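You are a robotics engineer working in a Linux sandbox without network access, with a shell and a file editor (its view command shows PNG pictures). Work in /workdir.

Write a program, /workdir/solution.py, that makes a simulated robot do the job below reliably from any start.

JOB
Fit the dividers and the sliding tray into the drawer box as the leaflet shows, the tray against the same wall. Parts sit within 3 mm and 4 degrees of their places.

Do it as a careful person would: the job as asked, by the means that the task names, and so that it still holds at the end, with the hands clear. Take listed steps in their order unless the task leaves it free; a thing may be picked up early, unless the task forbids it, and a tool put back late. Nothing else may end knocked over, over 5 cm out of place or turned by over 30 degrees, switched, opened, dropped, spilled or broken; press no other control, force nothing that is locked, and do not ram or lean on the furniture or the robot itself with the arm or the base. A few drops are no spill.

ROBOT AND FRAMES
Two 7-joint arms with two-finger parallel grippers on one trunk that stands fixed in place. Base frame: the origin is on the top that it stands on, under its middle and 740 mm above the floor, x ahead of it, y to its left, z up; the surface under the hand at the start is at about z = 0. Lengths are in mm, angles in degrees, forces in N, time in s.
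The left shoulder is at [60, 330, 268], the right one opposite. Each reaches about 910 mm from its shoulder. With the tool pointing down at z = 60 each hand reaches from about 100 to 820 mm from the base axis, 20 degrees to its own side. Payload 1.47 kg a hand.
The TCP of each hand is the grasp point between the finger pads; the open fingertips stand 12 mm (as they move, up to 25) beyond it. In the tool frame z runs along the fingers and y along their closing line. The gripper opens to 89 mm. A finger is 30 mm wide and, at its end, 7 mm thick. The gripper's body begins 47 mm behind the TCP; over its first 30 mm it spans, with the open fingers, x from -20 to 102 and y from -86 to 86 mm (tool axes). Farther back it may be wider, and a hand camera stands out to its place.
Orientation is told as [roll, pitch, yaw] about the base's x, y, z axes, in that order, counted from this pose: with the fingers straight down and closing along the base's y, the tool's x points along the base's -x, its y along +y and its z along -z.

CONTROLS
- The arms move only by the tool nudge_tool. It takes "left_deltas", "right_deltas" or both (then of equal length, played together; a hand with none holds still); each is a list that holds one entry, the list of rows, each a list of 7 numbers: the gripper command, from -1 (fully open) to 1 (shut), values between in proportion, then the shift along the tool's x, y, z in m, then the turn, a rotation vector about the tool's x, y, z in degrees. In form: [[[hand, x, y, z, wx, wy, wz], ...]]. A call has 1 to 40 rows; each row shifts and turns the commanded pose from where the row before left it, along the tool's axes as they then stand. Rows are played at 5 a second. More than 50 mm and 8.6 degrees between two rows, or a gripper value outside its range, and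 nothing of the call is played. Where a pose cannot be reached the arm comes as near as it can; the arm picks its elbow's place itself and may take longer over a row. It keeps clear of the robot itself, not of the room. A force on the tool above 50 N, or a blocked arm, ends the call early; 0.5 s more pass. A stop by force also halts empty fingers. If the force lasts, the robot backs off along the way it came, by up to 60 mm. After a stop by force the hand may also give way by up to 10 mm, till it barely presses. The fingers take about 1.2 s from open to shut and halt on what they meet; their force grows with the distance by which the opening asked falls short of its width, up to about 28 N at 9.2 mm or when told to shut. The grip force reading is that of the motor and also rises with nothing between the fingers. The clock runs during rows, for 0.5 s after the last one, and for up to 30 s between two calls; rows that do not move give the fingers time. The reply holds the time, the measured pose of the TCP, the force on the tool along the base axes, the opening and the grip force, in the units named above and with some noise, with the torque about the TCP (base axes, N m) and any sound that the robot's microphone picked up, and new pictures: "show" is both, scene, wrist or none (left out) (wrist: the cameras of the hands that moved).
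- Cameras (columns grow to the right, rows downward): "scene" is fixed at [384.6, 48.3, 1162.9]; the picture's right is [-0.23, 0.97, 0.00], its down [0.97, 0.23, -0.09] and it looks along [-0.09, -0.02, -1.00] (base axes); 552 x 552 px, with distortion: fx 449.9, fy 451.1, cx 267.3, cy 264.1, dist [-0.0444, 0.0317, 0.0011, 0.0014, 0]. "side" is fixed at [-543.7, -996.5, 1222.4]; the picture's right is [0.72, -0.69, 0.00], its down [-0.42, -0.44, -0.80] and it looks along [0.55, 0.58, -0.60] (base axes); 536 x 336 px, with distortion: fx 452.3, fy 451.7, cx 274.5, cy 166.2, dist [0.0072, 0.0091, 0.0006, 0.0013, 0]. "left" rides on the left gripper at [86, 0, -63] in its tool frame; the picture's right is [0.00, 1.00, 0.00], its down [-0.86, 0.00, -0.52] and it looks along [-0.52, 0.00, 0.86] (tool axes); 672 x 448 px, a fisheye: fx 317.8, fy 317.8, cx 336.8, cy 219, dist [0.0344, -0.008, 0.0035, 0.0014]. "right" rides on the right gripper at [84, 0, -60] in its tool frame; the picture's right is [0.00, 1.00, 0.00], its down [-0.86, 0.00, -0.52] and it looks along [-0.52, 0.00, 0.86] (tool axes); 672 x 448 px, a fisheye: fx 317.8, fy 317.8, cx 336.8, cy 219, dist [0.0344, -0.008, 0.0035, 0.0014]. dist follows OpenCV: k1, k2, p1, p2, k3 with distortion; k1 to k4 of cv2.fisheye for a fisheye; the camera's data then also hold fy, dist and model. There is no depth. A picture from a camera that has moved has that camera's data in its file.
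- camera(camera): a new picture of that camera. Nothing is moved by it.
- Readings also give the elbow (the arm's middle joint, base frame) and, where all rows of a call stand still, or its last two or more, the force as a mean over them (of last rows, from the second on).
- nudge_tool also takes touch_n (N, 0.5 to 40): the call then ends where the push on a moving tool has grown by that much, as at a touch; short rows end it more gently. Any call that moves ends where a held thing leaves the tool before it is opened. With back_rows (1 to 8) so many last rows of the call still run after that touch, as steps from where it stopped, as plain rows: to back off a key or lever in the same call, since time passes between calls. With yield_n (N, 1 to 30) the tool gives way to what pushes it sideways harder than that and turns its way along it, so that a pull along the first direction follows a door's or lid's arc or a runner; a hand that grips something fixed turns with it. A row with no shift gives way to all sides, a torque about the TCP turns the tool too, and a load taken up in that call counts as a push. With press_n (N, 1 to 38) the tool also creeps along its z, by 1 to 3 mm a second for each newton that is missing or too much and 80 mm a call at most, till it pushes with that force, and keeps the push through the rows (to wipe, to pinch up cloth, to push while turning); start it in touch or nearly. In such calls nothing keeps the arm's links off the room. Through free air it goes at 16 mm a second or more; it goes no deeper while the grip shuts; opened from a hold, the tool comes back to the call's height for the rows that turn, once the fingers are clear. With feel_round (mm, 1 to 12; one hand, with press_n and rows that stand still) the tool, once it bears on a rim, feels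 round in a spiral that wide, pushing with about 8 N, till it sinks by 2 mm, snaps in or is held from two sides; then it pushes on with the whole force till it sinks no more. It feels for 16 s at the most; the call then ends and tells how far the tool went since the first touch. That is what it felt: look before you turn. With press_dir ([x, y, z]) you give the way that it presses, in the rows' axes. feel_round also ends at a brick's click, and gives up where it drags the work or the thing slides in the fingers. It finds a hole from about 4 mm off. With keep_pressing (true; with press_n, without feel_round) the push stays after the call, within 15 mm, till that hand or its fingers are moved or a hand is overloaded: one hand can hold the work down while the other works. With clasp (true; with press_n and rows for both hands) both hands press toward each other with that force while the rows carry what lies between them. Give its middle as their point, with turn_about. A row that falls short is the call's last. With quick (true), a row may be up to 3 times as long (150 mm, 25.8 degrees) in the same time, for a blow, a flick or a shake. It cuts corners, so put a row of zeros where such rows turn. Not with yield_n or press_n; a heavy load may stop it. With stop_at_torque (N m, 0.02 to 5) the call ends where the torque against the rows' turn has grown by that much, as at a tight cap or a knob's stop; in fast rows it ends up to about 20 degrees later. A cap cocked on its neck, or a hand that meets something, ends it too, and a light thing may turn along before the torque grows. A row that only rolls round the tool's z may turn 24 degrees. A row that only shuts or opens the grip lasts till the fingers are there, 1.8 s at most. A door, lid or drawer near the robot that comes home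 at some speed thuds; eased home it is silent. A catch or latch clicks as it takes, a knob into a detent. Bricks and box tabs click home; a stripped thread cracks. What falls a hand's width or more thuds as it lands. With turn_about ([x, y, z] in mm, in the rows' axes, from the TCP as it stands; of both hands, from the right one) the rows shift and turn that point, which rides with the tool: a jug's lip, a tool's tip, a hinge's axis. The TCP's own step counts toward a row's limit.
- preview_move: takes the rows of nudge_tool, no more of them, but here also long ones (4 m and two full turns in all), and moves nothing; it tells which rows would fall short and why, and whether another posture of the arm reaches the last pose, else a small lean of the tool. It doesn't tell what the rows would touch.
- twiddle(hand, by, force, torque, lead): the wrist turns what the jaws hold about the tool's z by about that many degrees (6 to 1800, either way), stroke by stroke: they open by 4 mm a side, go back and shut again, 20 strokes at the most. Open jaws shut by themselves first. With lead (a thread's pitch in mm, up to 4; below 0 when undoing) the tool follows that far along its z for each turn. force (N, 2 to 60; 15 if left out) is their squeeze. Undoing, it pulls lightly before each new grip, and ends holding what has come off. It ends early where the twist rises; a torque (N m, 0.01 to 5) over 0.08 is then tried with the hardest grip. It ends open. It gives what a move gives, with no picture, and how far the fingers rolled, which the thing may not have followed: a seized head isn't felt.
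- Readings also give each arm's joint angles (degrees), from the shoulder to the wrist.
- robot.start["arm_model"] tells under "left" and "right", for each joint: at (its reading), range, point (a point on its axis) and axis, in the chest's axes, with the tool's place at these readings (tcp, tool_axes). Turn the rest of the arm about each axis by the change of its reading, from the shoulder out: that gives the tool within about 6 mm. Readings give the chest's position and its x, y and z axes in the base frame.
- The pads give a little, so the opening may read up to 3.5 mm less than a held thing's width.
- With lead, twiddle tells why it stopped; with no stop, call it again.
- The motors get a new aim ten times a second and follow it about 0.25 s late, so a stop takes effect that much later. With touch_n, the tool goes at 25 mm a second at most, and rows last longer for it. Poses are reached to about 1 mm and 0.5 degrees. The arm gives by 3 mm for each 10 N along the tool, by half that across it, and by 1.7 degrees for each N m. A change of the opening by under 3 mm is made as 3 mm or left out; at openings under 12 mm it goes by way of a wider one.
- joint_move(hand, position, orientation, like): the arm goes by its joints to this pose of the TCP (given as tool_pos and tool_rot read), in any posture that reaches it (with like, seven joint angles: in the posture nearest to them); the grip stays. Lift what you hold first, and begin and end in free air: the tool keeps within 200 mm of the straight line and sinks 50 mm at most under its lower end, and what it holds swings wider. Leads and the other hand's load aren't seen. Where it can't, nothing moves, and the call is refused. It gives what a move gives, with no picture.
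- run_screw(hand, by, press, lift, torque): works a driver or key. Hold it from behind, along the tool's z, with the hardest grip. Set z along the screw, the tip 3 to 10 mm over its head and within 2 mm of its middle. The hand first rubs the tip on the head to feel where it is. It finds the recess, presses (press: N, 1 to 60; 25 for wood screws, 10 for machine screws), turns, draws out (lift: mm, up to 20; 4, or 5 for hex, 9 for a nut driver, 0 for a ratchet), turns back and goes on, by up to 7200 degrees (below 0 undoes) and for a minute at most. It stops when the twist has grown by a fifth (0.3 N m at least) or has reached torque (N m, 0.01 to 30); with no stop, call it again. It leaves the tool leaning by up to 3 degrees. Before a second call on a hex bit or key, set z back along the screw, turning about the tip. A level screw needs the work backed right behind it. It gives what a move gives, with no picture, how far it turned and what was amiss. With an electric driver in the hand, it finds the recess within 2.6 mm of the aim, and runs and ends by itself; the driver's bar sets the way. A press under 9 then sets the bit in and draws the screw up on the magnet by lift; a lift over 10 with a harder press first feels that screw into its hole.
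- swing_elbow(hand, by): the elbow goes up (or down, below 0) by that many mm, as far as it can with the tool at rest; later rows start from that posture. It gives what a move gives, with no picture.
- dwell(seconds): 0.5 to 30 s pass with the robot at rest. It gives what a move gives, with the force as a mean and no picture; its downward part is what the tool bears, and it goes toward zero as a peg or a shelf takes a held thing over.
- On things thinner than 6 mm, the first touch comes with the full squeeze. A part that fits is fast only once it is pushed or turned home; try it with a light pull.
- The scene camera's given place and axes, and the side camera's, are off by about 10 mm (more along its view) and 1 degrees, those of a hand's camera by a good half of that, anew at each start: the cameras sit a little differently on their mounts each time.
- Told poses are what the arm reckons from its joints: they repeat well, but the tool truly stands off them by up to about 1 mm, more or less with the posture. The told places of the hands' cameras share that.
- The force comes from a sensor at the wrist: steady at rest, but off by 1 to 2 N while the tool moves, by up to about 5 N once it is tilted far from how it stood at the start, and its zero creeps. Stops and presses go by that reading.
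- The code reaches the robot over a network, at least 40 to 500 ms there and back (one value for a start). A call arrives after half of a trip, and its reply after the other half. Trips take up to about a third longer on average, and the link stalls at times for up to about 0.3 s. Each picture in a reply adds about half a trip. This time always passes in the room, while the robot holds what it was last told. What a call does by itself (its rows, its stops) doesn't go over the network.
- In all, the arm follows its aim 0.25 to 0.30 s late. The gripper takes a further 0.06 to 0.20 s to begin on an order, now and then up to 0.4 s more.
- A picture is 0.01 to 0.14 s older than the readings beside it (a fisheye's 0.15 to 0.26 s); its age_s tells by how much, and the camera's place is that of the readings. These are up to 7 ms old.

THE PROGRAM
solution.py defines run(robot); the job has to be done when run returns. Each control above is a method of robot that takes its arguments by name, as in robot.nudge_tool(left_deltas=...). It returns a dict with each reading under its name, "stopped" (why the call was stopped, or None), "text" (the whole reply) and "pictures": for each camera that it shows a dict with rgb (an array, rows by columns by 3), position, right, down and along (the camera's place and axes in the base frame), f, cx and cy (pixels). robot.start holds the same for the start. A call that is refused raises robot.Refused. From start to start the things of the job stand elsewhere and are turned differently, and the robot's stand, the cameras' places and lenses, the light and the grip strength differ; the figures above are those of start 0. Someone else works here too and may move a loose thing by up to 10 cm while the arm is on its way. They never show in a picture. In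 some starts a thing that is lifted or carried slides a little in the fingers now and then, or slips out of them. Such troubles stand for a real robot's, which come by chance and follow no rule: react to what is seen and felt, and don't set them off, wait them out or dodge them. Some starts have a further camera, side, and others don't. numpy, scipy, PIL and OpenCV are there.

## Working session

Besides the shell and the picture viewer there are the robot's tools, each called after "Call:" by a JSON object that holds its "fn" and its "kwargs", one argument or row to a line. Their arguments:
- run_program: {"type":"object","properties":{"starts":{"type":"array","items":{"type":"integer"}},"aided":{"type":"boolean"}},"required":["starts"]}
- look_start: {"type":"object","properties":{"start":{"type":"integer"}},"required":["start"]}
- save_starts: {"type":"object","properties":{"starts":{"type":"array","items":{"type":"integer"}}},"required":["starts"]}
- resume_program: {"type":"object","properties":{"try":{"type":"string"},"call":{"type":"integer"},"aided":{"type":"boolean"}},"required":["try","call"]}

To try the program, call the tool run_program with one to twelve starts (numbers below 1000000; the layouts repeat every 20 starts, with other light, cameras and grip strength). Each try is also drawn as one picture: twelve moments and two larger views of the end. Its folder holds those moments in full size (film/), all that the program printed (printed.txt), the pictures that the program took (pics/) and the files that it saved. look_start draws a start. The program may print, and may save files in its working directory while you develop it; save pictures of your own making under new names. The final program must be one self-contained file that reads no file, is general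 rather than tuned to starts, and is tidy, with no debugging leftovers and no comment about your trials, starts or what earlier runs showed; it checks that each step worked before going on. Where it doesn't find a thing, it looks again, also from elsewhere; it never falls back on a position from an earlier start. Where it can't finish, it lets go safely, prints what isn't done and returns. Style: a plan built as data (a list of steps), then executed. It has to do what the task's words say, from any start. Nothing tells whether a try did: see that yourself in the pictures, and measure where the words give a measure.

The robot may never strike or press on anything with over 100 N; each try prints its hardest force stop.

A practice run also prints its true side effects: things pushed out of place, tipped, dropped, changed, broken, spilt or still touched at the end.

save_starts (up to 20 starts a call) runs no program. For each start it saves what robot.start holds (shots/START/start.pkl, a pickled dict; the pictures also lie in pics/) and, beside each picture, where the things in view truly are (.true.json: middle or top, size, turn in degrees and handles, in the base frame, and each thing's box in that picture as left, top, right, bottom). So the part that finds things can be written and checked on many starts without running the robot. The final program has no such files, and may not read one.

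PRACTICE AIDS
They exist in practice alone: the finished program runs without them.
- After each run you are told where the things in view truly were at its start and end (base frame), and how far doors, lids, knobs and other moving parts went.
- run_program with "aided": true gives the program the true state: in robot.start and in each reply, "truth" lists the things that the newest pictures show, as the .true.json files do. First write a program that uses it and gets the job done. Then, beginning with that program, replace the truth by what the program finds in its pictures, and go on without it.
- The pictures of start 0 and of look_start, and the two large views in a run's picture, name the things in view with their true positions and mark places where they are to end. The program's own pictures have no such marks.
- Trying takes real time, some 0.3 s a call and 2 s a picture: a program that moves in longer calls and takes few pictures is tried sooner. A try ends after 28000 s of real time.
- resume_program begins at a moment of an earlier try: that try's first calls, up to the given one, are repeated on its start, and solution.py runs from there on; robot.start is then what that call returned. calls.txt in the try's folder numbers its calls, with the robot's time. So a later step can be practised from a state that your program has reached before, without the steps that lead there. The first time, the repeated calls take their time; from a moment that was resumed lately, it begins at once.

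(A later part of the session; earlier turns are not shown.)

```bash
cd /workdir && cat src/c_vision.py
```

```text
# ---------------------------------------------------------------- vision

MOUNT_DOUBT = np.array([6.0, 6.0, 10.0, 0.6, 0.6, 0.6])
Fit = namedtuple("Fit", "pose side end")


def fingertip(gap):
    """How far the fingertips stand beyond the TCP."""
    return 25.0 - 13.0 * (gap / 89.0) ** 2


class View:
    """A hand camera's picture; mount is the shared correction of that camera's told place."""

    def __init__(self, picture, mount, hand, gap):
        self.picture, self.mount = picture, mount
        u, _, vt = np.linalg.svd(np.stack([picture[k] for k in ("right", "down", "along")], 1))
        self.told_axes, self.told_place = u @ vt, np.array(picture["position"], float)
        self.rgb = gaussian_filter(picture["rgb"].astype(np.float32), (0.6, 0.6, 0))
        tone = np.maximum(picture["rgb"] @ np.float32([0.9, 0.2, -0.3]), 0)
        self.light = gaussian_filter(tone ** 3, 0.6)  # edges are blurred evenly in light, not in tone
        self.tone = np.cbrt(self.light)
        self.clear = self._clear_of_hand(hand, gap)

    def _clear_of_hand(self, hand, gap):
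        rows, columns = self.tone.shape
        clear = np.zeros((rows, columns), np.uint8)
        cv2.circle(clear, (round(self.picture["cx"]), round(self.picture["cy"])), 335, 1, -1)
        tip = -fingertip(gap) - 1
        profile = [(-1, tip), (10, tip), (17, -8), (22, 18), (-1, 44), (40 - gap / 4, 44)]
        for s in (1, -1):
            finger = np.array([(x, s * (gap / 2 + y), z) for y, z in profile for x in (-18, 18)])
            hull = cv2.convexHull(self.project(to_base(hand, finger)).astype(np.int32))
            cv2.fillConvexPoly(clear, hull, 0)
        clear[rows - 45:] = 0
        clear = cv2.erode(clear, np.ones((9, 9), np.uint8))
        clear[:3] = clear[:, :3] = clear[:, -3:] = 0
        return clear

    def place(self):
        return self.told_place + self.told_axes @ self.mount[:3]

    def project(self, points):
        local = (points - self.place()) @ (self.told_axes @ turn(self.mount[3:]))
        radius = np.maximum(np.hypot(local[..., 0], local[..., 1]), 1e-9)
        angle = np.arctan2(radius, local[..., 2])
        scale = angle * np.polyval([*self.picture["dist"][::-1], 1.0], angle ** 2) / radius
        focal, middle = ([self.picture[k] for k in pair] for pair in (("f", "fy"), ("cx", "cy")))
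        return local[..., :2] * scale[..., None] * focal + middle

    def shows(self, pixels):
        top = np.array(self.clear.shape[::-1]) - 1
        index = np.clip(np.round(pixels), 0, top).astype(int)
        return self.clear[index[..., 1], index[..., 0]] > 0

    def colours(self, points):
        pixels = self.project(points)
        index = np.round(pixels[self.shows(pixels)]).astype(int)
        return self.rgb[index[:, 1], index[:, 0]]

    def find_edges(self, outline, pose, reach):
        """Per outline point: the best dark-to-bright step within reach (px), its normal, and
        whether the point is in view and a step was found."""
        pixels = self.project(to_base(pose, outline.points))
        along = self.project(to_base(pose, outline.points + outline.along)) - pixels
        along /= np.linalg.norm(along, axis=1, keepdims=True)
        normal = along[:, ::-1] * [-1, 1]
        bright = self.project(to_base(pose, outline.points + outline.bright)) - pixels
        normal *= np.sign((normal * bright).sum(1, keepdims=True))
        steps = np.arange(-reach - 1, reach + 1.01, 0.25)
        probe = pixels[:, None] + steps[:, None] * normal[:, None]
        light = sum(map_coordinates(self.light, (probe + k * along[:, None]).T[::-1], order=1, mode="nearest").T
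                    for k in (-1, 0, 1)) / 3
        tone, each = np.cbrt(light), np.arange(len(pixels))
        contrast, slope = tone[:, 4:] - tone[:, :-4], light[:, 4:] - light[:, :-4]
        close = np.abs(np.arange(slope.shape[1]) - contrast.argmax(1)[:, None] - 2) <= 4
        peak = np.where(close, slope, -np.inf).argmax(1)
        inner = np.clip(peak, 2, slope.shape[1] - 3)
        before, top, after = (slope[each, inner + k] for k in (-2, 0, 2))
        offset = steps[inner + 2] + np.clip((before - after) / np.minimum(before - 2 * top + after, -1e-6) / 4, -0.5, 0.5)
        seen = self.shows(pixels)
        found = seen & (peak == inner) & (contrast[each, inner] > 1.5 + 0.012 * tone[each, inner])
        return pixels + offset[:, None] * normal, normal, seen, found


def misses(view, outline, pose, edges):
    target, normal, _, found = edges
    return ((view.project(to_base(pose, outline.points[found])) - target[found]) * normal[found]).sum(1)


def agreement(views, outline, pose, within=1.0):
    """The share of the side points and of the end points in view that lie on a real edge."""
    seen, hit = [], []
    for view in views:
        edges = view.find_edges(outline, pose, 3)
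        near = edges[3].copy()
        near[edges[3]] = np.abs(misses(view, outline, pose, edges)) < within
        seen.append(edges[2])
        hit.append(near)
    seen, hit = np.sum(seen, 0), np.sum(hit, 0)
    return [hit[outline.names == name].sum() / max(seen[outline.names == name].sum(), 2) for name in ("side", "end")]


def fit(views, outline, pose, doubt=(9, 9, 0, 0, 0, 5), reaches=(8, 5, 3, 2), sightings=None):
    """Lay an outline on the edges in the views; the pose may change about as much as its doubt allows.
    With sightings (the pose as each view alone tells it) the camera's mount is corrected as well."""
    mount = views[0].mount
    values, prior = np.concatenate([pose, mount]), np.concatenate([pose, np.zeros(6)])
    doubt = np.concatenate([doubt, MOUNT_DOUBT * bool(sightings)])
    free = np.flatnonzero(doubt)

    def residuals(trial):
        mount[:] = trial[6:]
        return np.concatenate([misses(view, outline, trial[:6], e) for view, e in zip(views, edges)])

    for reach in reaches:
        if sightings:
            edges = [view.find_edges(outline, seen, 2) for view, seen in zip(views, sightings)]
        else:
            edges = [view.find_edges(outline, values[:6], reach) for view in views]
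        slopes = np.stack([(residuals(values + 0.01 * np.eye(12)[i]) - residuals(values)) / 0.01 for i in free], 1)
        for scale in np.geomspace(reach, max(0.3, reach / 8), 6):
            miss = residuals(values)
            weighted = slopes.T / (scale ** 2 + miss ** 2) / 8
            values[free] -= np.linalg.solve(weighted @ slopes + np.diag(doubt[free] ** -2.0),
                                            weighted @ miss + (values - prior)[free] / doubt[free] ** 2)
        mount[:], sightings = values[6:], None
    return Fit(values[:6], *agreement(views, outline, values[:6]))


def search(views, outline, centre, reach, yaws, count=1, cell=1.5, blur=1.0):
    """The best level poses of an outline at the height of centre, within reach (x, y) of it."""
    margin = int(np.linalg.norm(outline.points, axis=1).max() / cell) + 2
    xs, ys = (centre[k] + cell * np.arange(-int(reach[k] / cell) - margin, int(reach[k] / cell) + margin + 1) for k in (0, 1))
    grid = np.stack(np.broadcast_arrays(xs[:, None], ys[None], centre[2]), -1)
    field, cover = 0.0, 0.0
    for view in views:
        pixels = view.project(grid).astype(np.float32)
        flat = np.log(cv2.remap(view.tone, pixels[..., 0], pixels[..., 1], cv2.INTER_LINEAR) + 25)
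        slope = np.stack(np.gradient(gaussian_filter(flat, blur / cell), cell), -1)
        shown = view.shows(pixels)[..., None]
        field = field + shown * slope / (np.linalg.norm(slope, axis=-1, keepdims=True) + 0.06 / blur)
        cover = cover + shown
    field = (field / np.maximum(cover, 1)).astype(np.float32)
    weights = sum(share * (outline.names == name) / (outline.names == name).sum() for name, share in (("side", 0.7), ("end", 0.3)))
    best, best_yaw = -1.0, 0.0
    for yaw in yaws:
        rot = axes([0, 0, yaw])
        cells = np.round(outline.points @ rot.T / cell).astype(int) + margin
        template = np.zeros((2 * margin + 1, 2 * margin + 1, 2), np.float32)
        np.add.at(template, (cells[:, 0], cells[:, 1]), (outline.bright @ rot.T)[:, :2] * weights[:, None])
        score = cv2.matchTemplate(field, template, cv2.TM_CCORR)
        best, best_yaw = np.maximum(best, score), np.where(score > best, yaw, best_yaw)
    poses = []
    for _ in range(count):
        i, j = np.unravel_index(best.argmax(), best.shape)
        poses.append(np.array([xs[i + margin], ys[j + margin], centre[2], 0.0, 0.0, best_yaw[i, j]]))
        local = np.abs(to_local(poses[-1], grid[margin:-margin, margin:-margin]))
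        best[(local[..., 0] < margin * cell / 2) & (local[..., 1] < 5)] = -1
    return poses


def locate(views, outline, centre, reach, yaws, doubt, rises=(0,), count=1, cell=1.5, blur=1.5):
    """Fits that start from the best places of a search at some heights, the most convincing first."""
    fits = [fit(views, outline, pose, doubt) for rise in rises
            for pose in search(views, outline, centre[:3] + rise * UP, reach, yaws, count, cell, blur)]
    return sorted(fits, key=lambda f: -(f.side + f.end / 2))
```

```bash
cd /workdir && cat src/d_arm.py src/e_job.py src/z_dev.py
```

```text
# ---------------------------------------------------------------- arms

FULL_GAP = 88.8
TOOL_AXES = np.array([-1.0, 1.0, -1.0])


class Trouble(Exception):
    """An attempt went wrong; the step may be tried again."""


class Dropped(Trouble):
    pass


class Arm:
    """One arm. Its yaw runs from 0 to 360, with the last joint near its middle at 180."""

    def __init__(self, robot, name, side):
        self.robot, self.name, self.side = robot, name, side
        self.mount, self.grip, self.hold, self.origin = np.zeros(6), -1.0, None, None
        self.aim = pose_of(yaw=0.0 if side * robot.start[f"{name}_joint angles"][6] < 0 else 360.0)
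        self.read(robot.start)
        self.aim = self.pose.copy()

    def read(self, reply):
        self.reply = reply
        self.pose = pose_of(*reply[f"{self.name}_tool_pos"], *reply[f"{self.name}_tool_rot"])
        self.pose[5] = self.aim[5] + fold(self.pose[5] - self.aim[5])
        self.gap = reply[f"{self.name}_finger_gap"]
        self.force, self.torque = (np.array(reply[f"{self.name}_{key}"], float) for key in ("force", "torque"))

    def rows_to(self, goal, stride):
        way = goal - self.aim
        count = int(np.ceil(max(1, np.linalg.norm(way[:3]) / stride, np.abs(way[3:]).sum() / 8)))
        poses = [self.aim + way * i / count for i in range(count + 1)]
        steps = [relative(a, b) for a, b in zip(poses, poses[1:])]
        turns = Rotation.from_euler("xyz", [step[3:] for step in steps], degrees=True).as_rotvec(degrees=True)
        return [[self.grip, *(step[:3] * TOOL_AXES / 1000).tolist(), *(vector * TOOL_AXES).tolist()]
                for step, vector in zip(steps, turns)]

    def move(self, goal, stride=40.0, rest=1, touch=None, look=False):
        """Go straight to a pose. With touch (N) stop at a contact and tell whether there was one."""
        goal = np.concatenate([goal[:5], [goal[5] % 360]])
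        rows = self.rows_to(goal, stride) + [[self.grip] + [0.0] * 6] * rest
        options, stop = {"touch_n": touch} if touch else {}, None
        while rows and not stop:
            batch, rows = rows[:40], rows[40:]
            reply = self.robot.nudge_tool(**{f"{self.name}_deltas": [batch]}, **options,
                                          show="wrist" if look and not rows else "none")
            stop = reply["stopped"]
        start, self.aim = self.aim, goal
        self.read(reply)
        log_move(self, goal, stop)  #dev
        touched = bool(stop and touch) and "measured" not in stop
        if touched:
            way = goal - start
            self.aim = start + way * ((self.pose - start)[:3] @ way[:3]) / max(way[:3] @ way[:3], 1e-9)
        elif stop:
            self.aim = self.pose.copy()
        if self.hold is not None and (self.gap < 2.5 or "left the tool" in (stop or "")):
            self.hold = None
            raise Dropped("the part slipped out of the fingers")
        if stop and not touched:
            raise Trouble(f"the {self.name} hand was stopped")
        return touched

    def shift(self, z, **options):
        return self.move(self.aim + pose_of(z=z), **options)

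    def settle(self, goal, along=0.4, across=0.4, lever=100.0, rounds=5):
        """Work off what the arm falls short of a pose, sideways also as far out as lever."""
        for _ in range(rounds):
            miss = relative(self.pose, goal)
            if abs(miss[0]) <= along and abs(miss[1]) + lever * abs(np.radians(miss[5])) <= across:
                break
            error = goal - self.pose
            error[3:] = fold(error[3:])
            self.move(self.aim + 0.65 * error)

    def jaws(self, gap, **options):
        self.grip = float(np.clip(1 - 2 * gap / FULL_GAP, -1, 1))
        self.move(self.aim, rest=2, **options)

    def release(self, gap):
        self.hold = None
        self.jaws(gap)

    def travel(self, goal, height, stride=40.0, **options):
        """Rise to a height, cross at it, and come down on the goal."""
        height = max(height, goal[2])
        if self.aim[2] < height - 1:
            self.move(at_height(self.aim, height), stride=stride, rest=0)
        if goal[2] < height - 1:
            self.move(at_height(goal, height), stride=stride, rest=0)
        self.move(goal, stride=stride, **options)

    def view(self):
        return View(self.reply["pictures"][self.name], self.mount, self.pose, self.gap)

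    def look_from(self, goal, height, **options):
        self.travel(goal, height, rest=2, look=True, **options)
        return self.view()

    def park(self):
        self.travel(pose_of(330, 460 * self.side, 300, yaw=180), 300)


# ---------------------------------------------------------------- the job

RIM = BOARD_TOP + BOX_HEIGHT
CLEAR = RIM + 90.0
LEVEL_DOUBT = (6, 6, 0, 0, 0, 3)


def convincing(found, side=0.7, end=0.45):
    return found.side >= side and found.end >= end


class Job:
    def __init__(self, robot):
        self.left, self.right = Arm(robot, "left", 1), Arm(robot, "right", -1)
        self.hosts, self.calibrated, self.busy = {}, set(), None

    # -- finding things

    def above_box(self, x, y, z, yaw=180.0):
        return compose(self.hosts["box"], pose_of(x, y, z, yaw=yaw))

    def use(self, arm):
        """Make room for an arm, and correct its camera's mount before its first work."""
        if self.busy is not arm:
            (self.right if arm is self.left else self.left).park()
            self.busy = arm
        if not self.hosts:
            self.find_box(arm)
        if arm not in self.calibrated:
            self.calibrate(arm)

    def find_box(self, arm):
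        for x, y, z in ((440, 0, 320), (440, 130, 320), (440, -130, 320), (360, 0, 360), (500, 0, 360)):
            view = arm.look_from(pose_of(x, y, z, yaw=180), z)
            found = locate([view], BOX_RIM, pose_of(x - 50, y, RIM), (140, 260), np.arange(-30, 31, 2),
                           (10, 10, 8, 1, 1, 2), np.arange(-24, 25, 6), cell=2.5, blur=2.5)[0]
            log("box seen", found)  #dev
            if convincing(found, 0.65, 0.65):
                self.hosts["box"] = pose_of(*found.pose[:2], RIM, yaw=found.pose[5])
                return
        raise Trouble("the drawer box was not found")

    def calibrate(self, arm):
        side, views, sightings = arm.side, [], []
        for x, y, z, yaw in ((45, -60, 130, 180), (45, 60, 130, 180), (45, 0, 55, 180), (0, -65 * side, 55, 180 - 90 * side),
                             (-35, -65 * side, 130, 180 - 90 * side), (0, 65 * side, 110, 180 + 90 * side)):
            view = arm.look_from(self.above_box(x, y, z, yaw), RIM + z)
            found = locate([view], BOX_RIM, self.hosts["box"], (32, 32), self.hosts["box"][5] + np.arange(-3, 4),
                           (10, 10, 8, 1, 1, 2), np.arange(-24, 25, 6), cell=2.0, blur=2.0)[0]
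            log("sighting", found)  #dev
            if convincing(found, 0.6, 0.6):
                views.append(view)
                sightings.append(found.pose)
        found = fit(views, BOX_RIM, self.hosts["box"], (15, 15, 1, 0, 0, 5), (30, 5, 3, 2), sightings) if len(views) > 3 else None
        log("calibrated", found, arm.mount)  #dev
        if not found or not convincing(found, 0.7, 0.7):
            arm.mount[:] = 0
            self.hosts.clear()
            raise Trouble("the box's rim was not seen well enough")
        self.hosts["box"] = found.pose
        self.calibrated.add(arm)

    def sight_host(self, name, views):
        """Bring the pose of the box or of the tray in it up to date."""
        outline, pose = (BOX_RIM if name == "box" else TRAY_INSIDE), self.hosts[name]
        found = fit(views, outline, pose, LEVEL_DOUBT, (6, 4, 2))
        if not convincing(found, 0.55, 0.55):
            found = locate(views, outline, pose, (100, 100), pose[5] + np.arange(-20, 21), LEVEL_DOUBT, count=3)[0]
        log("host", name, found, found.pose - pose)  #dev
        if not convincing(found, 0.55, 0.55):
            raise Trouble(f"the {name} is not where it was")
        self.hosts[name] = found.pose

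    def in_box(self, pose):
        return np.all(np.abs(to_local(self.hosts["box"], pose[:3])[:2]) < (BOX_DEPTH / 2, BOX_WIDTH / 2))

    def find_part(self, part):
        """An arm, and the pose of a part of this kind that stands beside the box."""
        first = self.left if part in (LONG, CROSS) else self.right
        for arm, x in ((first, 60), (first, 0), (self.right if first is self.left else self.left, 60)):
            self.use(arm)
            views = [arm.look_from(self.above_box(x, y * arm.side, 170), RIM + 170) for y in (240, 360)]
            centre = at_height(self.above_box(0, 310 * arm.side, 0), BOARD_TOP + part.height)
            fits = locate(views, OUTLINES[part], centre, (130, 170), self.hosts["box"][5] + np.arange(-30, 31),
                          (6, 6, 6, 0, 0, 3), count=8 if part is not TRAY else 3)
            log("found", part.name, *fits, sep="\n    ")  #dev
            fits = [f for f in fits if convincing(f, 0.7, 0.6) and not self.in_box(f.pose)]
            if fits:
                return arm, min(fits, key=lambda f: abs(to_local(self.hosts["box"], f.pose[:3])[1])).pose
        raise Trouble(f"no {part.name} was found")

    # -- picking

    def grip_depth(self, part, grip):
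        """How deep the fingers can take a part without the knuckles meeting the box."""
        if part is TRAY:
            return 24.0
        beside = abs(to_local(self.hosts["box"], grip[:3])[1]) - BOX_WIDTH / 2 - BOX_WALL
        return 8.0 if beside < 66 else 16.0 if part is SHORT else 20.0

    def pick(self, arm, part, pose):
        pose = pose_of(*pose[:5], 180 + fold(pose[5], 180))
        line = pose_of(y=(TRAY.width - TRAY_SIDE) / 2 if part is TRAY else 0.0)
        thickness = TRAY_SIDE if part is TRAY else part.width
        depth = self.grip_depth(part, compose(pose, line))
        arm.grip = 1 - 2 * (thickness + (14 if depth > 10 else 8)) / FULL_GAP
        view = arm.look_from(compose(pose, line + pose_of(x=min(78 - part.length / 2, 10), z=55)), CLEAR)
        found = fit([view], OUTLINES[part], pose, LEVEL_DOUBT)
        log("close", found, found.pose - pose)  #dev
        if not convincing(found):
            raise Trouble(f"the {part.name} is no longer where it was")
        above = compose(found.pose, line + pose_of(z=fingertip(thickness) + 7))
        arm.move(above)
        arm.settle(above, 1.5, 1.0, rounds=2)
        if arm.shift(-depth - 7 - (arm.pose[2] - above[2]), stride=5, touch=4):
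            raise Trouble(f"the fingers landed on something at the {part.name}")
        arm.jaws(0, look=True)
        held = fit([arm.view()], OUTLINES[part], found.pose, (1.5 if part is SHORT else 0, 4, 0, 0, 0, 2))
        log("held", held, held.pose - found.pose, relative(arm.pose, held.pose))  #dev
        if abs(arm.gap - thickness) > 2 or held.side < 0.5:
            arm.release(arm.gap + 10)
            raise Trouble(f"the grip on the {part.name} is not right")
        arm.hold, arm.origin = relative(arm.pose, held.pose), arm.aim.copy()
        arm.shift(25, stride=8, rest=0)

    # -- fitting

    def seat(self, step):
        """The pose of a step's part when it is home."""
        floor = BOX_HEIGHT - BOX_FLOOR if step.host == "box" else TRAY.height - TRAY_FLOOR
        height = step.part.height + (LONG.height if step.part is TRAY else 0)
        return compose(self.hosts[step.host], pose_of(*step.place[:2], height - floor, yaw=step.place[2]))

    def hand_for(self, arm, step, bottom, offset=pose_of()):
        """The hand's pose that has the held part over its place, with its lower edge at a height."""
        seat = self.seat(step)
        seat[5] = 180 + fold(seat[5] - 180 + 45 * arm.side, 180) - 45 * arm.side
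        return compose(compose(at_height(seat, bottom + step.part.height), offset), inverse(arm.hold))

    def snag(self, arm, part, idle):
        """Press lightly on what stopped the part: tell how far out along the part it bears (-1 to 1)."""
        arm.shift(-1.0, rest=3)
        force, torque = arm.force - idle[0], (arm.torque - idle[1]) @ axes(arm.pose[3:])
        log("snag", force, torque)  #dev
        return -1000 * torque[1] / max(force[2], 0.5) / (part.length / 2)

    def lower(self, arm, step, offset):
        """Let the held part down into its place; where an end catches on a rim, move it off that rim."""
        part, rim = step.part, self.hosts[step.host][2]
        floor = self.seat(step)[2] - part.height
        nudge = 2.0 if part is TRAY else 0.8
        hover = rim + 12
        for across in (0.0, 1.5, -1.5):
            low, high, along = -np.inf, np.inf, 0.0
            for _ in range(5):
                goal = self.hand_for(arm, step, hover, offset + pose_of(along, across))
                goal[5] %= 360
                arm.move(arm.aim + goal - (arm.pose if abs(arm.pose[2] - goal[2]) < 20 else arm.aim), rest=2)
                arm.settle(goal, 0.3 if part is not TRAY else 1, 0.7, part.length / 2)
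                idle, above = (arm.force, arm.torque), hover + arm.pose[2] - goal[2]
                log("offer", relative(goal, arm.pose), along, across)  #dev
                log_truth(arm, part)  #dev
                top = arm.pose[2]
                arm.shift(floor - 3 - above, stride=4, touch=3)
                bottom = above - (top - arm.pose[2])
                log("bottom", bottom - floor)  #dev
                if bottom < floor + 14:
                    return bottom - floor
                along += relative(goal, arm.pose)[0]
                end = self.snag(arm, part, idle)
                log("SNAG", part.name, end, along)  #dev
                hover = bottom + 4
                if abs(end) < 0.4:
                    break
                low, high = (low, along) if end > 0 else (along, high)
                along = (low + high) / 2 if np.isfinite(high - low) else along - nudge * np.sign(end)
                arm.shift(4)
        raise Trouble(f"the {part.name} would not go in")

    def place(self, arm, step):
        part = step.part
        offset = pose_of(y=5.0 if part is TRAY else 0.0)
        goal = self.hand_for(arm, step, RIM + 16, offset)
        self.sight_host(step.host, [arm.look_from(goal, goal[2], stride=30)] if part is not TRAY else [arm.look_from(goal, goal[2], stride=30)])
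        proud = self.lower(arm, step, offset)
        if part is TRAY:
            arm.shift(1.0, rest=0)
            if not arm.move(compose(arm.aim, pose_of(y=-10)), stride=1, touch=3):
                raise Trouble("the tray did not meet the wall")
            arm.shift(-3, stride=1, touch=3)
        seat = self.seat(step)
        arm.release(20 if part is TRAY else 14)
        if proud > 1.5 and part is not TRAY:
            self.press_home(arm, seat)

    def press_home(self, arm, seat):
        """Press on a divider's top with the shut fingers, and feel that it is down."""
        arm.move(at_height(arm.aim, seat[2] + fingertip(0) + 20))
        arm.jaws(0)
        arm.shift(-24, stride=4, touch=8)
        proud = arm.pose[2] - fingertip(0) - seat[2]
        log("pressed", proud)  #dev
        if proud > 2.5:
            raise Trouble("a divider does not go down")

    def check(self, arm, step):
        """Look from two sides whether a step's part is in its place."""
        views = [arm.look_from(self.above_box(45, y, 105), RIM + 105) for y in (40, 130 if step.host == "tray" or step.part is TRAY else -50)]
        self.sight_host("box", views)
        seat = self.seat(step)
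        if step.part is TRAY:
            found = fit(views, TRAY_INSIDE, seat, (5, 5, 3, 0, 0, 2))
            self.hosts["tray"] = at_height(found.pose, seat[2])
        else:
            found = fit(views, OUTLINES[step.part], seat, (0, 3, 3, 0, 0, 1) if step.place[2] == 0 else (3, 0, 3, 0, 0, 1), (4, 3, 2))
        log("check", step.part.name, found, relative(seat, found.pose))  #dev

    def put_back(self, arm):
        if arm.hold is not None:
            arm.travel(arm.origin + pose_of(z=22), arm.origin[2] + RIM + 4, stride=30)
            arm.shift(-23, stride=4, touch=3)
            arm.release(arm.gap + 8)

    def do(self, step):
        for _ in range(ATTEMPTS):
            try:
                arm, pose = self.find_part(step.part)
                self.pick(arm, step.part, pose)
                self.place(arm, step)
                self.check(arm, step)
                return True
            except Trouble as trouble:
                print(f"{step.part.name}: {trouble}")
                if isinstance(trouble, Dropped): log_drop(self, step)  #dev
                self.put_back(self.busy)
        return False


def run(robot):
    job = Job(robot)
    for number, step in enumerate(PLAN):
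        log("=== step", number, step)  #dev
        if not job.do(step):
            print("Not done:", ", ".join(later.part.name for later in PLAN[number:]))
            break
    job.busy.park()
    log_end(job)  #dev


np.set_printoptions(precision=2, suppress=True, linewidth=200)
_LOG = open("log.txt", "w")
_BRIEF = []
def _fmt(a):
    if isinstance(a, Fit): return "%s %.2f %.2f" % (a.pose, a.side, a.end)
    if isinstance(a, float): return "%.2f" % a
    return str(a)
def log(*a, sep=" "):
    print(*map(_fmt, a), sep=sep, file=_LOG, flush=True)
    if a[0] in ("SNAG", "pressed", "DROP"): _BRIEF.append(" ".join(map(_fmt, a)))
def log_move(arm, goal, stop):
    heard = [l for l in arm.reply["text"].split("\n") if "heard" in l]
    pics = "PIC" if arm.reply.get("pictures") else ""
    log("  .", arm.name[0], goal, "err", arm.pose - goal, "f", arm.force, arm.torque, "gap", arm.gap, "t", arm.reply["clock"], pics, (stop or "")[:90], *heard)
def log_truth(arm, part):
    for t in arm.reply.get("truth", []):
        if t["name"] == part.name and np.linalg.norm(np.array(t["centre"]) - arm.pose[:3]) < 70:
            log("TRUE", to_local(arm.pose, t["centre"]) + [0, 0, part.height / 2], "hold", arm.hold, t["yaw"], t["tilt"])
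def log_drop(job, step):
    arm = job.busy
    at = arm.pose.copy()
    log("DROP", step.part.name, at, "from", arm.origin)
    arm.grip = -1.0
    arm.move(at_height(arm.aim, 300))
    for dx, dy in ((60, -80), (60, 80)):
        arm.look_from(pose_of(380 + dx, at[1] + dy, 300, yaw=180), 300)
    for t in arm.reply.get("truth", []):
        if t["name"] == step.part.name: log("  lies", t)
def log_end(job):
    print("\n".join(_BRIEF)); print("clock", job.busy.reply["clock"])
```

```bash
cd /workdir && ls runs | head -50; ls runs/007_start21 runs/007_start21/pics | head -70; cat vt.py ds.py; sed -n 1,120p runs/007_start21/log.txt | cut -c1-220
```

```text
002_start1
003_start1
004_start1
005_start1
006_start0
006_start10
006_start12
006_start14
006_start15
006_start17
006_start18
006_start2
006_start3
006_start5
006_start7
006_start9
007_start21
007_start24
007_start26
runs/007_start21:
calls.txt
film
film.png
log.txt
pics
printed.txt
solution.py

runs/007_start21/pics:
000_left.json
000_left.png
000_right.json
000_right.png
000_scene.json
000_scene.png
000_side.json
000_side.png
004_left.json
004_left.png
006_left.json
006_left.png
007_left.json
007_left.png
009_left.json
009_left.png
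010_left.json
010_left.png
013_left.json
013_left.png
014_left.json
014_left.png
017_left.json
017_left.png
019_left.json
019_left.png
021_left.json
021_left.png
025_left.json
025_left.png
029_left.json
029_left.png
039_left.json
039_left.png
040_left.json
040_left.png
043_left.json
043_left.png
047_left.json
047_left.png
050_left.json
050_left.png
067_left.json
067_left.png
068_left.json
068_left.png
071_left.json
071_left.png
072_left.json
072_left.png
075_left.json
075_left.png
081_left.json
081_left.png
084_left.json
084_left.png
125_left.json
125_left.png
126_left.json
126_left.png
import numpy as np,json,cv2,glob,time
exec(''.join(open(f'/workdir/src/{n}.py').read() for n in ['a_head','b_geom','c_vision']))
import lib, ds
TOLD={'left':np.array([86,0,-63.]),'right':np.array([84,0,-60.])}
def view(f,mount,gap=20):
    c=lib.load(f); C=np.stack([c['right'],c['down'],c['along']],1)
    T=np.array([[0,1,0],[-.856,0,-.517],[-.517,0,.856]]).T
    R=C@T.T; p=c['position']-R@TOLD['left' if 'left' in f else 'right']
    h=np.r_[p,angles_of(R@np.diag([-1,1,-1]))]; v=View(c,mount,h,gap); v.hand=h; return v
def draw(v,items,sc=2,mask=True):
    im=v.picture['rgb'].copy()
    if mask: im[v.clear==0]=im[v.clear==0]*.6+[0,80,0]
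    im=cv2.resize(im,None,fx=sc,fy=sc,interpolation=cv2.INTER_CUBIC)
    for o,p in items:
        for u in (v.project(to_base(p,o.points))+.5)*sc-.5:
            if abs(u).max()<5000: cv2.circle(im,tuple(np.round(u*16).astype(int).tolist()),16,(255,0,255),-1,cv2.LINE_AA,4)
    return im
def boxy(s): return [t for t in lib.truth(s%20) if t['name']=='drawer box'][0]['centre'][1]
np.set_printoptions(precision=2,suppress=True,linewidth=200)
# index of the aided data set: tag -> picture file
import glob,re,json,numpy as np
from lib import load
STARTS=[0,2,3,5,7,9,10,12,14,15,17,18]
def index(s):
    d=f'runs/006_start{s}'
    tags=[l.split()[0] for l in open(d+'/printed.txt') if re.match(r'(cal|look|lift|hover|after|traylook|traynear|traygrip|final) [lr] to',l)]
    fs=sorted(f for f in glob.glob(d+'/pics/*.png') if ('left' in f or 'right' in f) and not f.split('/')[-1].startswith('000'))
    return tags,fs
if __name__=='__main__':
    for s in STARTS:
        t,f=index(s); print(s,len(t),len(f))
=== step 0 Step(part=Part(name='long divider', length=288.0, width=6.0, height=45.0), host='box', place=(-40.0, 0.0, 90.0))
  . r [ 330. -460.  300.    0.    0.  180.] err [ 0.1 -0.7 -0.4 -0.2  0.  -0.2] f [0.2 0.1 0.1] [-0.01  0.03 -0.01] gap 88.90 t 5.50  
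  . l [387.8 253.9 320.    0.   -0.1   0.1] err [-0.1 -0.3 -0.4  0.  -0.1  0. ] f [ 0.  -0.1  0. ] [0.01 0.   0.  ] gap 88.90 t 6.30  
  . l [440.   0. 320.   0.   0. 180.] err [ 0.2 -0.3 -0.1 -0.1 -0.1  0. ] f [-0.3 -0.1  0.2] [ 0.02 -0.05  0.  ] gap 88.90 t 12.00 PIC 
box seen [376.84  25.17 105.35   0.32   0.06   0.17] 1.00 0.99
  . l [422.02 -34.7  238.     0.     0.   180.17] err [-0.02 -0.   -0.1  -0.1  -0.1  -0.27] f [-0.2 -0.1  0.4] [ 0.02 -0.04  0.  ] gap 88.90 t 15.50 PIC 
sighting [376.53  24.56 105.59   0.28   0.13   0.21] 1.00 1.00
  . l [421.67  85.3  238.     0.     0.   180.17] err [-0.07 -0.   -0.9  -0.1  -0.1  -0.17] f [ 0.  -0.3  0.3] [ 0.05 -0.01  0.  ] gap 88.90 t 17.70 PIC 
sighting [377.33  24.44 105.37   0.15   0.09   0.19] 0.99 1.00
  . l [421.84  25.3  163.     0.     0.   180.17] err [ 0.46 -0.3  -0.1  -0.1  -0.1  -0.17] f [-0.2 -0.2  0.3] [ 0.04 -0.03  0.  ] gap 88.90 t 19.80 PIC 
sighting [377.15  24.11 105.83   0.19   0.1    0.21] 1.00 1.00
  . l [377.03 -39.83 163.     0.     0.    90.17] err [ 0.37 -0.17  0.   -0.1  -0.3  -0.17] f [-0.2  0.  -0.1] [ 0.   -0.03  0.  ] gap 88.90 t 23.70 PIC 
sighting [382.09  26.75 105.98   0.33  -0.44   0.23] 1.00 1.00
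  . l [377.03 -39.83 238.     0.     0.    90.17] err [-0.53 -0.07 -1.1  -0.1  -0.2  -0.07] f [-0.1  0.1 -0.1] [ 0.   -0.02 -0.01] gap 88.90 t 25.30  
  . l [342.03 -39.93 238.     0.     0.    90.17] err [ 0.27  0.03 -0.2  -0.1  -0.2  -0.07] f [-0.1 -0.4  0.2] [ 0.06 -0.01  0.  ] gap 88.90 t 26.60 PIC 
sighting [382.73  27.51 106.12   0.24  -0.5    0.21] 1.00 0.97
  . l [376.65  90.17 218.     0.     0.   270.17] err [ 0.35 -0.47 -0.8  -0.1  -0.2   0.23] f [-0.3 -0.3  0.1] [ 0.04 -0.05  0.  ] gap 88.90 t 32.80 PIC 
sighting [380.32  19.06 105.84  -0.36  -0.17   0.2 ] 0.99 1.00
calibrated [381.15  22.93 107.92   0.     0.    -0.19] 1.00 0.90 [ 2.12 -1.69 -3.99  0.19 -0.09  0.42]
  . l [376.65  90.17 278.     0.     0.   270.17] err [-0.35 -0.27 -0.5   0.   -0.2   0.13] f [0.  0.2 0. ] [-0.03  0.   -0.01] gap 88.90 t 34.40  
  . l [441.93 262.73 277.92   0.     0.   179.81] err [-0.03 -0.43 -0.92  0.1  -0.1   0.19] f [ 0.  -0.2  0.3] [ 0.04  0.   -0.01] gap 88.90 t 37.90 PIC 
  . l [442.32 382.73 277.92   0.     0.   179.81] err [-0.12 -0.13 -0.02  0.1  -0.1   0.29] f [ 0.1 -0.4  0.1] [ 0.06  0.01 -0.01] gap 88.90 t 39.70 PIC 
found
    long divider
    [370.56 292.77  58.65   0.     0.    -0.2 ] 0.99 1.00
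    [370.62 401.12  59.58   0.     0.    -0.23] 1.00 0.67
    [348.74 256.74  58.81   0.     0.    -0.24] 0.83 0.67
    [348.54 220.41  58.22   0.     0.    -0.24] 0.89 0.56
    [349.13 329.09  58.8    0.     0.    -0.19] 0.84 0.50
    [349.08 365.23  59.2    0.     0.    -0.25] 0.83 0.50
    [425.98 328.8   58.95   0.     0.    -0.23] 0.75 0.25
    [434.66 256.37  58.76   0.     0.    -0.29] 0.76 0.00
  . l [414.74 256.47 198.     0.     0.   179.76] err [-0.24 -0.87 -0.9  -0.1   0.    0.14] f [-0.3  0.   0.2] [-0.01 -0.05 -0.01] gap 19.60 t 42.10  
  . l [414.74 256.47 113.81   0.     0.   179.76] err [-0.14 -0.57 -0.61 -0.1   0.    0.04] f [-0.1 -0.2  0. ] [ 0.03 -0.01 -0.01] gap 19.60 t 43.70 PIC 
close [350.9  255.82  58.81   0.     0.   179.69] 0.96 1.00 [ 2.16 -0.92  0.    0.    0.   -0.08]
  . l [350.9  255.82  90.75   0.     0.   179.69] err [ 0.   -0.12 -0.65  0.    0.    0.11] f [0.  0.  0.1] [0.01 0.01 0.  ] gap 19.60 t 45.10  
  . l [350.9  255.82  64.4    0.     0.   179.69] err [ 0.   -0.32 -1.3   0.   -0.1   0.11] f [-0.1  0.   0.1] [ 0.   -0.01  0.  ] gap 19.60 t 47.20  
  . l [350.9  255.82  64.4    0.     0.   179.69] err [-0.2   0.18 -1.4  -0.2  -0.1   0.21] f [-0.1  2.3  0.1] [0.14 0.   0.03] gap 5.90 t 49.10 PIC 
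held [350.9  254.14  58.81   0.     0.   179.72] 1.00 0.00 [ 0.   -1.68  0.    0.    0.    0.03] [-0.21  1.87 -4.18  0.2   0.1  -0.18]
  . l [350.9  255.82  89.4    0.     0.   179.69] err [ 0.4  -0.22 -0.6   0.    0.    0.11] f [-0.1 -0.1 -0.7] [ 0.01 -0.01  0.  ] gap 5.90 t 50.60  
  . l [350.9  255.82 173.19   0.     0.   179.69] err [-0.3  -0.22 -1.29 -0.1  -0.1   0.21] f [ 0.  -0.2 -0.1] [0.03 0.   0.  ] gap 5.90 t 51.90  
  . l [343.01  23.26 173.19  -0.2   -0.1   90.  ] err [-0.31 -0.86 -1.59  0.   -0.1   0.1 ] f [ 0.  -0.2 -0.2] [0.04 0.   0.  ] gap 5.90 t 55.40 PIC 
host box [380.06  74.95 107.92   0.     0.    -0.33] 0.21 0.70 [-1.09 52.02  0.    0.    0.   -0.14]
  . l [343.01  23.26 176.4   -0.2   -0.1   90.  ] err [ 0.39 -0.06 -1.9   0.   -0.2   0.1 ] f [-0.2 -0.1 -0.7] [ 0.02 -0.03 -0.01] gap 5.90 t 56.60  
  . l [350.9  255.82 176.4    0.     0.   179.69] err [-0.9  -0.52 -1.2   0.   -0.1   0.21] f [-0.2 -0.2 -0.5] [ 0.03 -0.01  0.  ] gap 5.90 t 59.70  
  . l [350.9  255.82  86.4    0.     0.   179.69] err [-0.5  -0.22 -1.    0.   -0.1   0.01] f [-0.1 -0.3 -0.3] [ 0.05 -0.01  0.  ] gap 5.90 t 61.20  
  . l [350.9  255.82  63.4    0.     0.   179.69] err [ 0.   -0.32 12.9   0.    0.    0.11] f [-0.2  0.4 -0.3] [ 0.02 -0.03  0.05] gap 5.90 t 62.80  stopped in row 5 (left hand): the force on the tool changed by as much 
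  . l [350.9  255.82  76.3    0.     0.   179.69] err [ 0.1  -0.42  0.    0.    0.    0.11] f [-0.1 -0.2  0. ] [ 0.02 -0.02  0.  ] gap 14.10 t 64.40  
  . l [350.9  255.82 278.     0.     0.   179.69] err [-0.2  -0.22 -1.    0.    0.1   0.11] f [-0.2 -0.1 -0.3] [ 0.01 -0.03  0.  ] gap 14.10 t 66.30  
  . l [441.93 262.73 277.92   0.     0.   179.81] err [-0.13 -0.43 -0.12 -0.1   0.   -0.01] f [-0.2 -0.1 -0.1] [ 0.01 -0.03 -0.01] gap 14.10 t 68.00 PIC 
  . l [442.32 382.73 277.92   0.     0.   179.81] err [-0.52 -0.43  0.18 -0.1   0.   -0.01] f [-0.1 -0.5 -0.1] [ 0.07 -0.02  0.  ] gap 14.10 t 69.80 PIC 
found
    long divider
    [370.62 292.92  59.33   0.     0.    -0.23] 1.00 1.00
    [349.26 365.17  59.71   0.     0.    -0.23] 1.00 1.00
    [349.32 257.04  59.37   0.     0.    -0.07] 0.87 1.00
    [370.87 401.05  60.01   0.     0.    -0.25] 1.00 0.55
    [348.64 220.78  59.02   0.     0.    -0.25] 0.89 0.56
    [435.11 364.91  59.56   0.     0.    -0.21] 0.71 0.33
    [433.19 256.9   59.45   0.     0.    -0.12] 0.74 0.00
    [438.46 220.5   59.08   0.     0.    -0.16] 0.70 0.00
  . l [415.32 256.96 198.     0.     0.   179.93] err [-0.82 -1.36 -0.9  -0.2  -0.1  -0.13] f [-0.2 -0.3  0. ] [ 0.04 -0.02  0.  ] gap 20.00 t 71.90  
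  . l [415.32 256.96 114.37   0.     0.   179.93] err [-0.12 -0.26  0.03  0.    0.   -0.13] f [-0.2 -0.4  0.2] [ 0.05 -0.04  0.  ] gap 20.00 t 73.50 PIC 
close [351.4  256.    59.37   0.     0.   179.83] 0.95 1.00 [ 2.08 -1.04  0.    0.    0.   -0.09]
  . l [351.4  256.    91.31   0.     0.   179.83] err [ 0.1  -0.5  -0.31  0.    0.   -0.03] f [ 0.  -0.1  0. ] [ 0.01  0.   -0.01] gap 20.00 t 74.90  
  . l [351.4  256.    64.62   0.     0.   179.83] err [-0.5   0.2   0.18  0.   -0.1  -0.03] f [ 0.  -0.3  0.1] [ 0.05 -0.01  0.  ] gap 20.00 t 77.00  
  . l [351.4  256.    64.62   0.     0.   179.83] err [ 0.2  -0.2   0.08 -0.2  -0.1   0.07] f [-0.1  2.2  0.1] [ 0.14 -0.03  0.05] gap 5.90 t 78.90 PIC 
held [351.4  254.27  59.37   0.     0.   179.71] 1.00 0.00 [ 0.   -1.73  0.    0.    0.   -0.13] [ 0.19  1.55 -5.32  0.2   0.1  -0.19]
  . l [351.4  256.    89.62   0.     0.   179.83] err [-0.4  -0.5  -0.52  0.    0.   -0.03] f [-0.1 -0.3 -0.2] [ 0.04 -0.01 -0.01] gap 5.90 t 80.50  
  . l [351.4  256.   174.33   0.     0.   179.83] err [-0.5  -0.4  -0.43 -0.1   0.   -0.03] f [-0.4 -0.1 -0.3] [ 0.01 -0.06 -0.01] gap 5.90 t 81.70  
  . l [342.68  22.86 174.33  -0.2   -0.1   90.01] err [-0.08 -0.86 -0.83  0.   -0.    0.09] f [ 0.  -0.3 -0.5] [0.05 0.   0.  ] gap 5.90 t 85.20 PIC 
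host box [381.23  24.27 107.92   0.     0.    -0.36] 0.64 1.00 [ 0.08  1.34  0.    0.    0.   -0.17]
  . l [342.83  25.18 171.08  -0.2   -0.1   89.74] err [-0.43 -0.08 -0.88  0.   -0.   -0.14] f [-0.1 -0.4 -0.3] [ 0.07 -0.02 -0.01] gap 5.90 t 86.60  
  . l [343.06  24.68 171.12  -0.2   -0.1   89.89] err [-0.46 -1.18 -1.12  0.   -0.   -0.29] f [-0.1 -0.4 -0.4] [ 0.06 -0.02 -0.01] gap 5.90 t 87.70  
  . l [343.16  25.21 171.28  -0.2   -0.1   90.04] err [ 0.14 -0.91 -1.48  0.   -0.    0.06] f [ 0.  -0.3 -0.4] [ 0.05  0.   -0.01] gap 5.90 t 88.70  
  . l [342.81  25.22 171.57  -0.2   -0.1   89.87] err [-0.31 -0.22 -0.97  0.1  -0.    0.23] f [ 0.1 -0.1 -0.3] [0.03 0.01 0.  ] gap 5.90 t 89.80  
  . l [342.97  24.78 171.35  -0.27  -0.1   89.69] err [ 0.03 -0.58 -1.05  0.07 -0.1  -0.09] f [ 0.  -0.3 -0.4] [ 0.05 -0.01 -0.01] gap 5.90 t 90.90  
  . l [342.81  24.86 171.32  -0.27  -0.03  89.84] err [ 0.09 -0.56 -1.02  0.07 -0.17 -0.24] f [ 0.1 -0.4 -0.4] [ 0.06  0.01 -0.01] gap 5.90 t 92.00  
offer [-0.02 -0.15  0.05 -0.   -0.1  -0.23] 0.00 0.00
  . l [342.81  24.86  68.27  -0.27  -0.03  89.84] err [ 0.09 -0.46  4.43  0.17 -0.17 -0.34] f [-0.3 -0.1  1.1] [ 0.1   0.02 -0.05] gap 5.90 t 97.90  stopped in row 26 (left hand): the force on the tool changed by as much
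bottom 2.45
  . l [342.81  24.86  72.7   -0.27  -0.03  89.84] err [ 0.09 -0.46 -0.1   0.17 -0.17  0.16] f [ 0.1 -0.3  0.2] [0.05 0.01 0.  ] gap 14.10 t 99.50  
  . l [342.81  24.86 109.92  -0.27  -0.03  89.84] err [-0.21 -0.46 -0.12  0.17 -0.17  0.16] f [ 0.1 -0.3  0.3] [0.04 0.01 0.  ] gap 14.10 t 100.60  
  . l [342.81  24.86 109.92  -0.27  -0.03  89.84] err [-0.21 -0.56 -0.12  0.17 -0.17  0.16] f [ 0.1 -0.5  0.1] [0.07 0.01 0.  ] gap 0.00 t 102.30  
  . l [342.81  24.86  85.92  -0.27  -0.03  89.84] err [ 0.59 -1.16  4.38  0.17 -0.17  0.16] f [-0.2  0.4  1.3] [ 0.04 -0.01 -0.01] gap 0.00 t 104.40  stopped in row 7 (left hand): the force on the tool changed by as much
pressed 0.38
  . l [342.81  24.86 213.    -0.27  -0.03  89.84] err [-0.01 -0.86  0.4   0.07 -0.17  0.16] f [-0.2 -0.3  0.2] [ 0.05 -0.03 -0.01] gap 0.00 t 105.90  
  . l [426.48  63.99 212.92   0.     0.   179.64] err [ 0.32 -1.19  0.68  0.   -0.2  -0.14] f [ 0.  -0.3 -0.1] [ 0.05 -0.01 -0.01] gap 0.00 t 109.40 PIC 
  . l [425.91 -26.01 212.92   0.     0.   179.64] err [ 0.49 -1.49 -0.12  0.   -0.2  -0.14] f [-0.2 -0.1 -0.2] [ 0.02 -0.02  0.  ] gap 0.00 t 111.10 PIC 
host box [381.27  22.82 107.92   0.     0.    -0.21] 0.98 1.00 [ 0.05 -1.45  0.    0.    0.    0.15]
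check long divider [339.88  22.96  64.39   0.     0.    89.01] 0.52 0.17 [-0.01  1.4  -0.53  0.    0.   -0.78]
=== step 1 Step(part=Part(name='long divider', length=288.0, width=6.0, height=45.0), host='box', place=(40.0, 0.0, 90.0))
  . l [425.91 -26.01 278.     0.     0.   179.64] err [ 0.19 -1.29 -0.5   0.   -0.2  -0.14] f [-0.2 -0.3 -0.3] [ 0.05 -0.02  0.  ] gap 0.00 t 112.30  
  . l [442.14 262.6  277.92   0.     0.   179.79] err [ 0.46 -0.9   0.18  0.   -0.2  -0.19] f [ 0.  -0.4 -0.1] [ 0.06 -0.01 -0.01] gap 0.00 t 115.00 PIC 
  . l [442.58 382.6  277.92   0.     0.   179.79] err [ 0.52 -1.3  -0.02 -0.2  -0.2   0.01] f [ 0.  -0.5 -0.1] [ 0.08 -0.01 -0.01] gap 0.00 t 117.00 PIC 
found
    long divider
    [349.41 365.25  59.44   0.     0.    -0.23] 0.98 1.00
    [370.5  292.78  59.23   0.     0.    -0.19] 1.00 0.86
    [370.95 400.93  60.28   0.     0.    -0.24] 1.00 0.67
    [350.09 329.1   59.32   0.     0.    -0.23] 1.00 0.50
    [350.35 220.64  58.79   0.     0.    -0.25] 0.89 0.33
    [425.57 328.82  59.22   0.     0.    -0.21] 0.75 0.38
    [440.9  220.27  58.76   0.     0.    -0.26] 0.72 0.00
    [434.9  364.89  59.62   0.     0.    -0.18] 0.72 0.00
  . l [436.5  292.56 198.     0.     0.   179.81] err [ 0.   -1.36 -0.3  -0.3  -0.3  -0.01] f [ 0.  -0.3 -0.5] [ 0.05 -0.01  0.  ] gap 20.00 t 119.10  
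  . l [436.5  292.56 114.23   0.     0.   179.81] err [ 0.2  -0.46  0.17 -0.1  -0.3  -0.11] f [ 0.  -0.3  0. ] [ 0.04  0.   -0.01] gap 20.00 t 120.80 PIC 
close [371.15 291.64  59.23   0.     0.   179.73] 1.00 1.00 [ 0.65 -1.14  0.    0.    0.   -0.08]
  . l [371.15 291.64  91.17   0.     0.   179.73] err [-0.05 -1.14  0.13 -0.1  -0.2  -0.03] f [ 0.1 -0.2 -0.1] [ 0.04  0.01 -0.01] gap 20.00 t 122.10  
  . l [371.18 292.39  91.08   0.06   0.13 179.74] err [ 0.32 -1.89  0.42 -0.16 -0.33 -0.04] f [ 0.1 -0.2 -0.2] [ 0.04  0.   -0.01] gap 20.00 t 123.20  
  . l [370.96 293.13  90.86   0.13   0.26 179.76] err [ 0.44 -1.13  0.74  0.17 -0.16  0.04] f [ 0.1 -0.3 -0.1] [0.05 0.01 0.  ] gap 20.00 t 124.30  
  . l [370.96 293.13  63.43   0.13   0.26 179.76] err [-0.16 -1.03  0.27  0.17 -0.16 -0.06] f [ 0.  -0.2  0. ] [ 0.04 -0.01  0.  ] gap 20.00 t 126.40  
  . l [370.96 293.13  63.43   0.13   0.26 179.76] err [-0.16 -0.83  0.17  0.07 -0.16  0.14] f [-0.2  1.1  0.1] [ 0.09 -0.02  0.07] gap 5.90 t 128.20 PIC 
held [371.15 290.5   59.23   0.     0.   179.77] 1.00 0.00 [ 0.   -1.15  0.    0.    0.    0.04] [-0.35  1.79 -4.38 -0.2  -0.1  -0.13]
  . l [370.96 293.13  88.43   0.13   0.26 179.76] err [ 0.34 -1.33  0.07 -0.03 -0.06  0.14] f [-0.2 -0.4 -0.6] [ 0.07 -0.04  0.  ] gap 5.90 t 129.80  
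  . l [370.96 293.13 173.37   0.13   0.26 179.76] err [ 0.14 -1.23  0.03 -0.13 -0.16  0.14] f [ 0.  -0.3 -0.9] [0.04 0.   0.  ] gap 5.90 t 131.10  
  . l [423.08  23.02 173.37   0.2    0.1   89.92] err [ 0.02 -1.12 -0.87 -0.   -0.2   0.28] f [-0.1 -0.1 -0.6] [ 0.03 -0.02  0.  ] gap 5.90 t 134.60 PIC 
host box [380.72  22.15 107.92   0.     0.    -0.36] 0.89 0.86 [-0.55 -0.67  0.    0.    0.   -0.15]
  . l [422.5   23.37 170.17   0.2    0.3   89.49] err [ 0.7  -1.57 -0.37  0.3  -0.    0.01] f [-0.2 -0.2 -0.4] [ 0.04 -0.04  0.  ] gap 5.90 t 135.90  
  . l [422.06  23.66 169.85   0.     0.17  89.67] err [ 0.34 -1.46 -0.35  0.2  -0.17 -0.17] f [-0.1 -0.3 -0.5] [ 0.06 -0.02  0.  ] gap 5.90 t 137.00  
```

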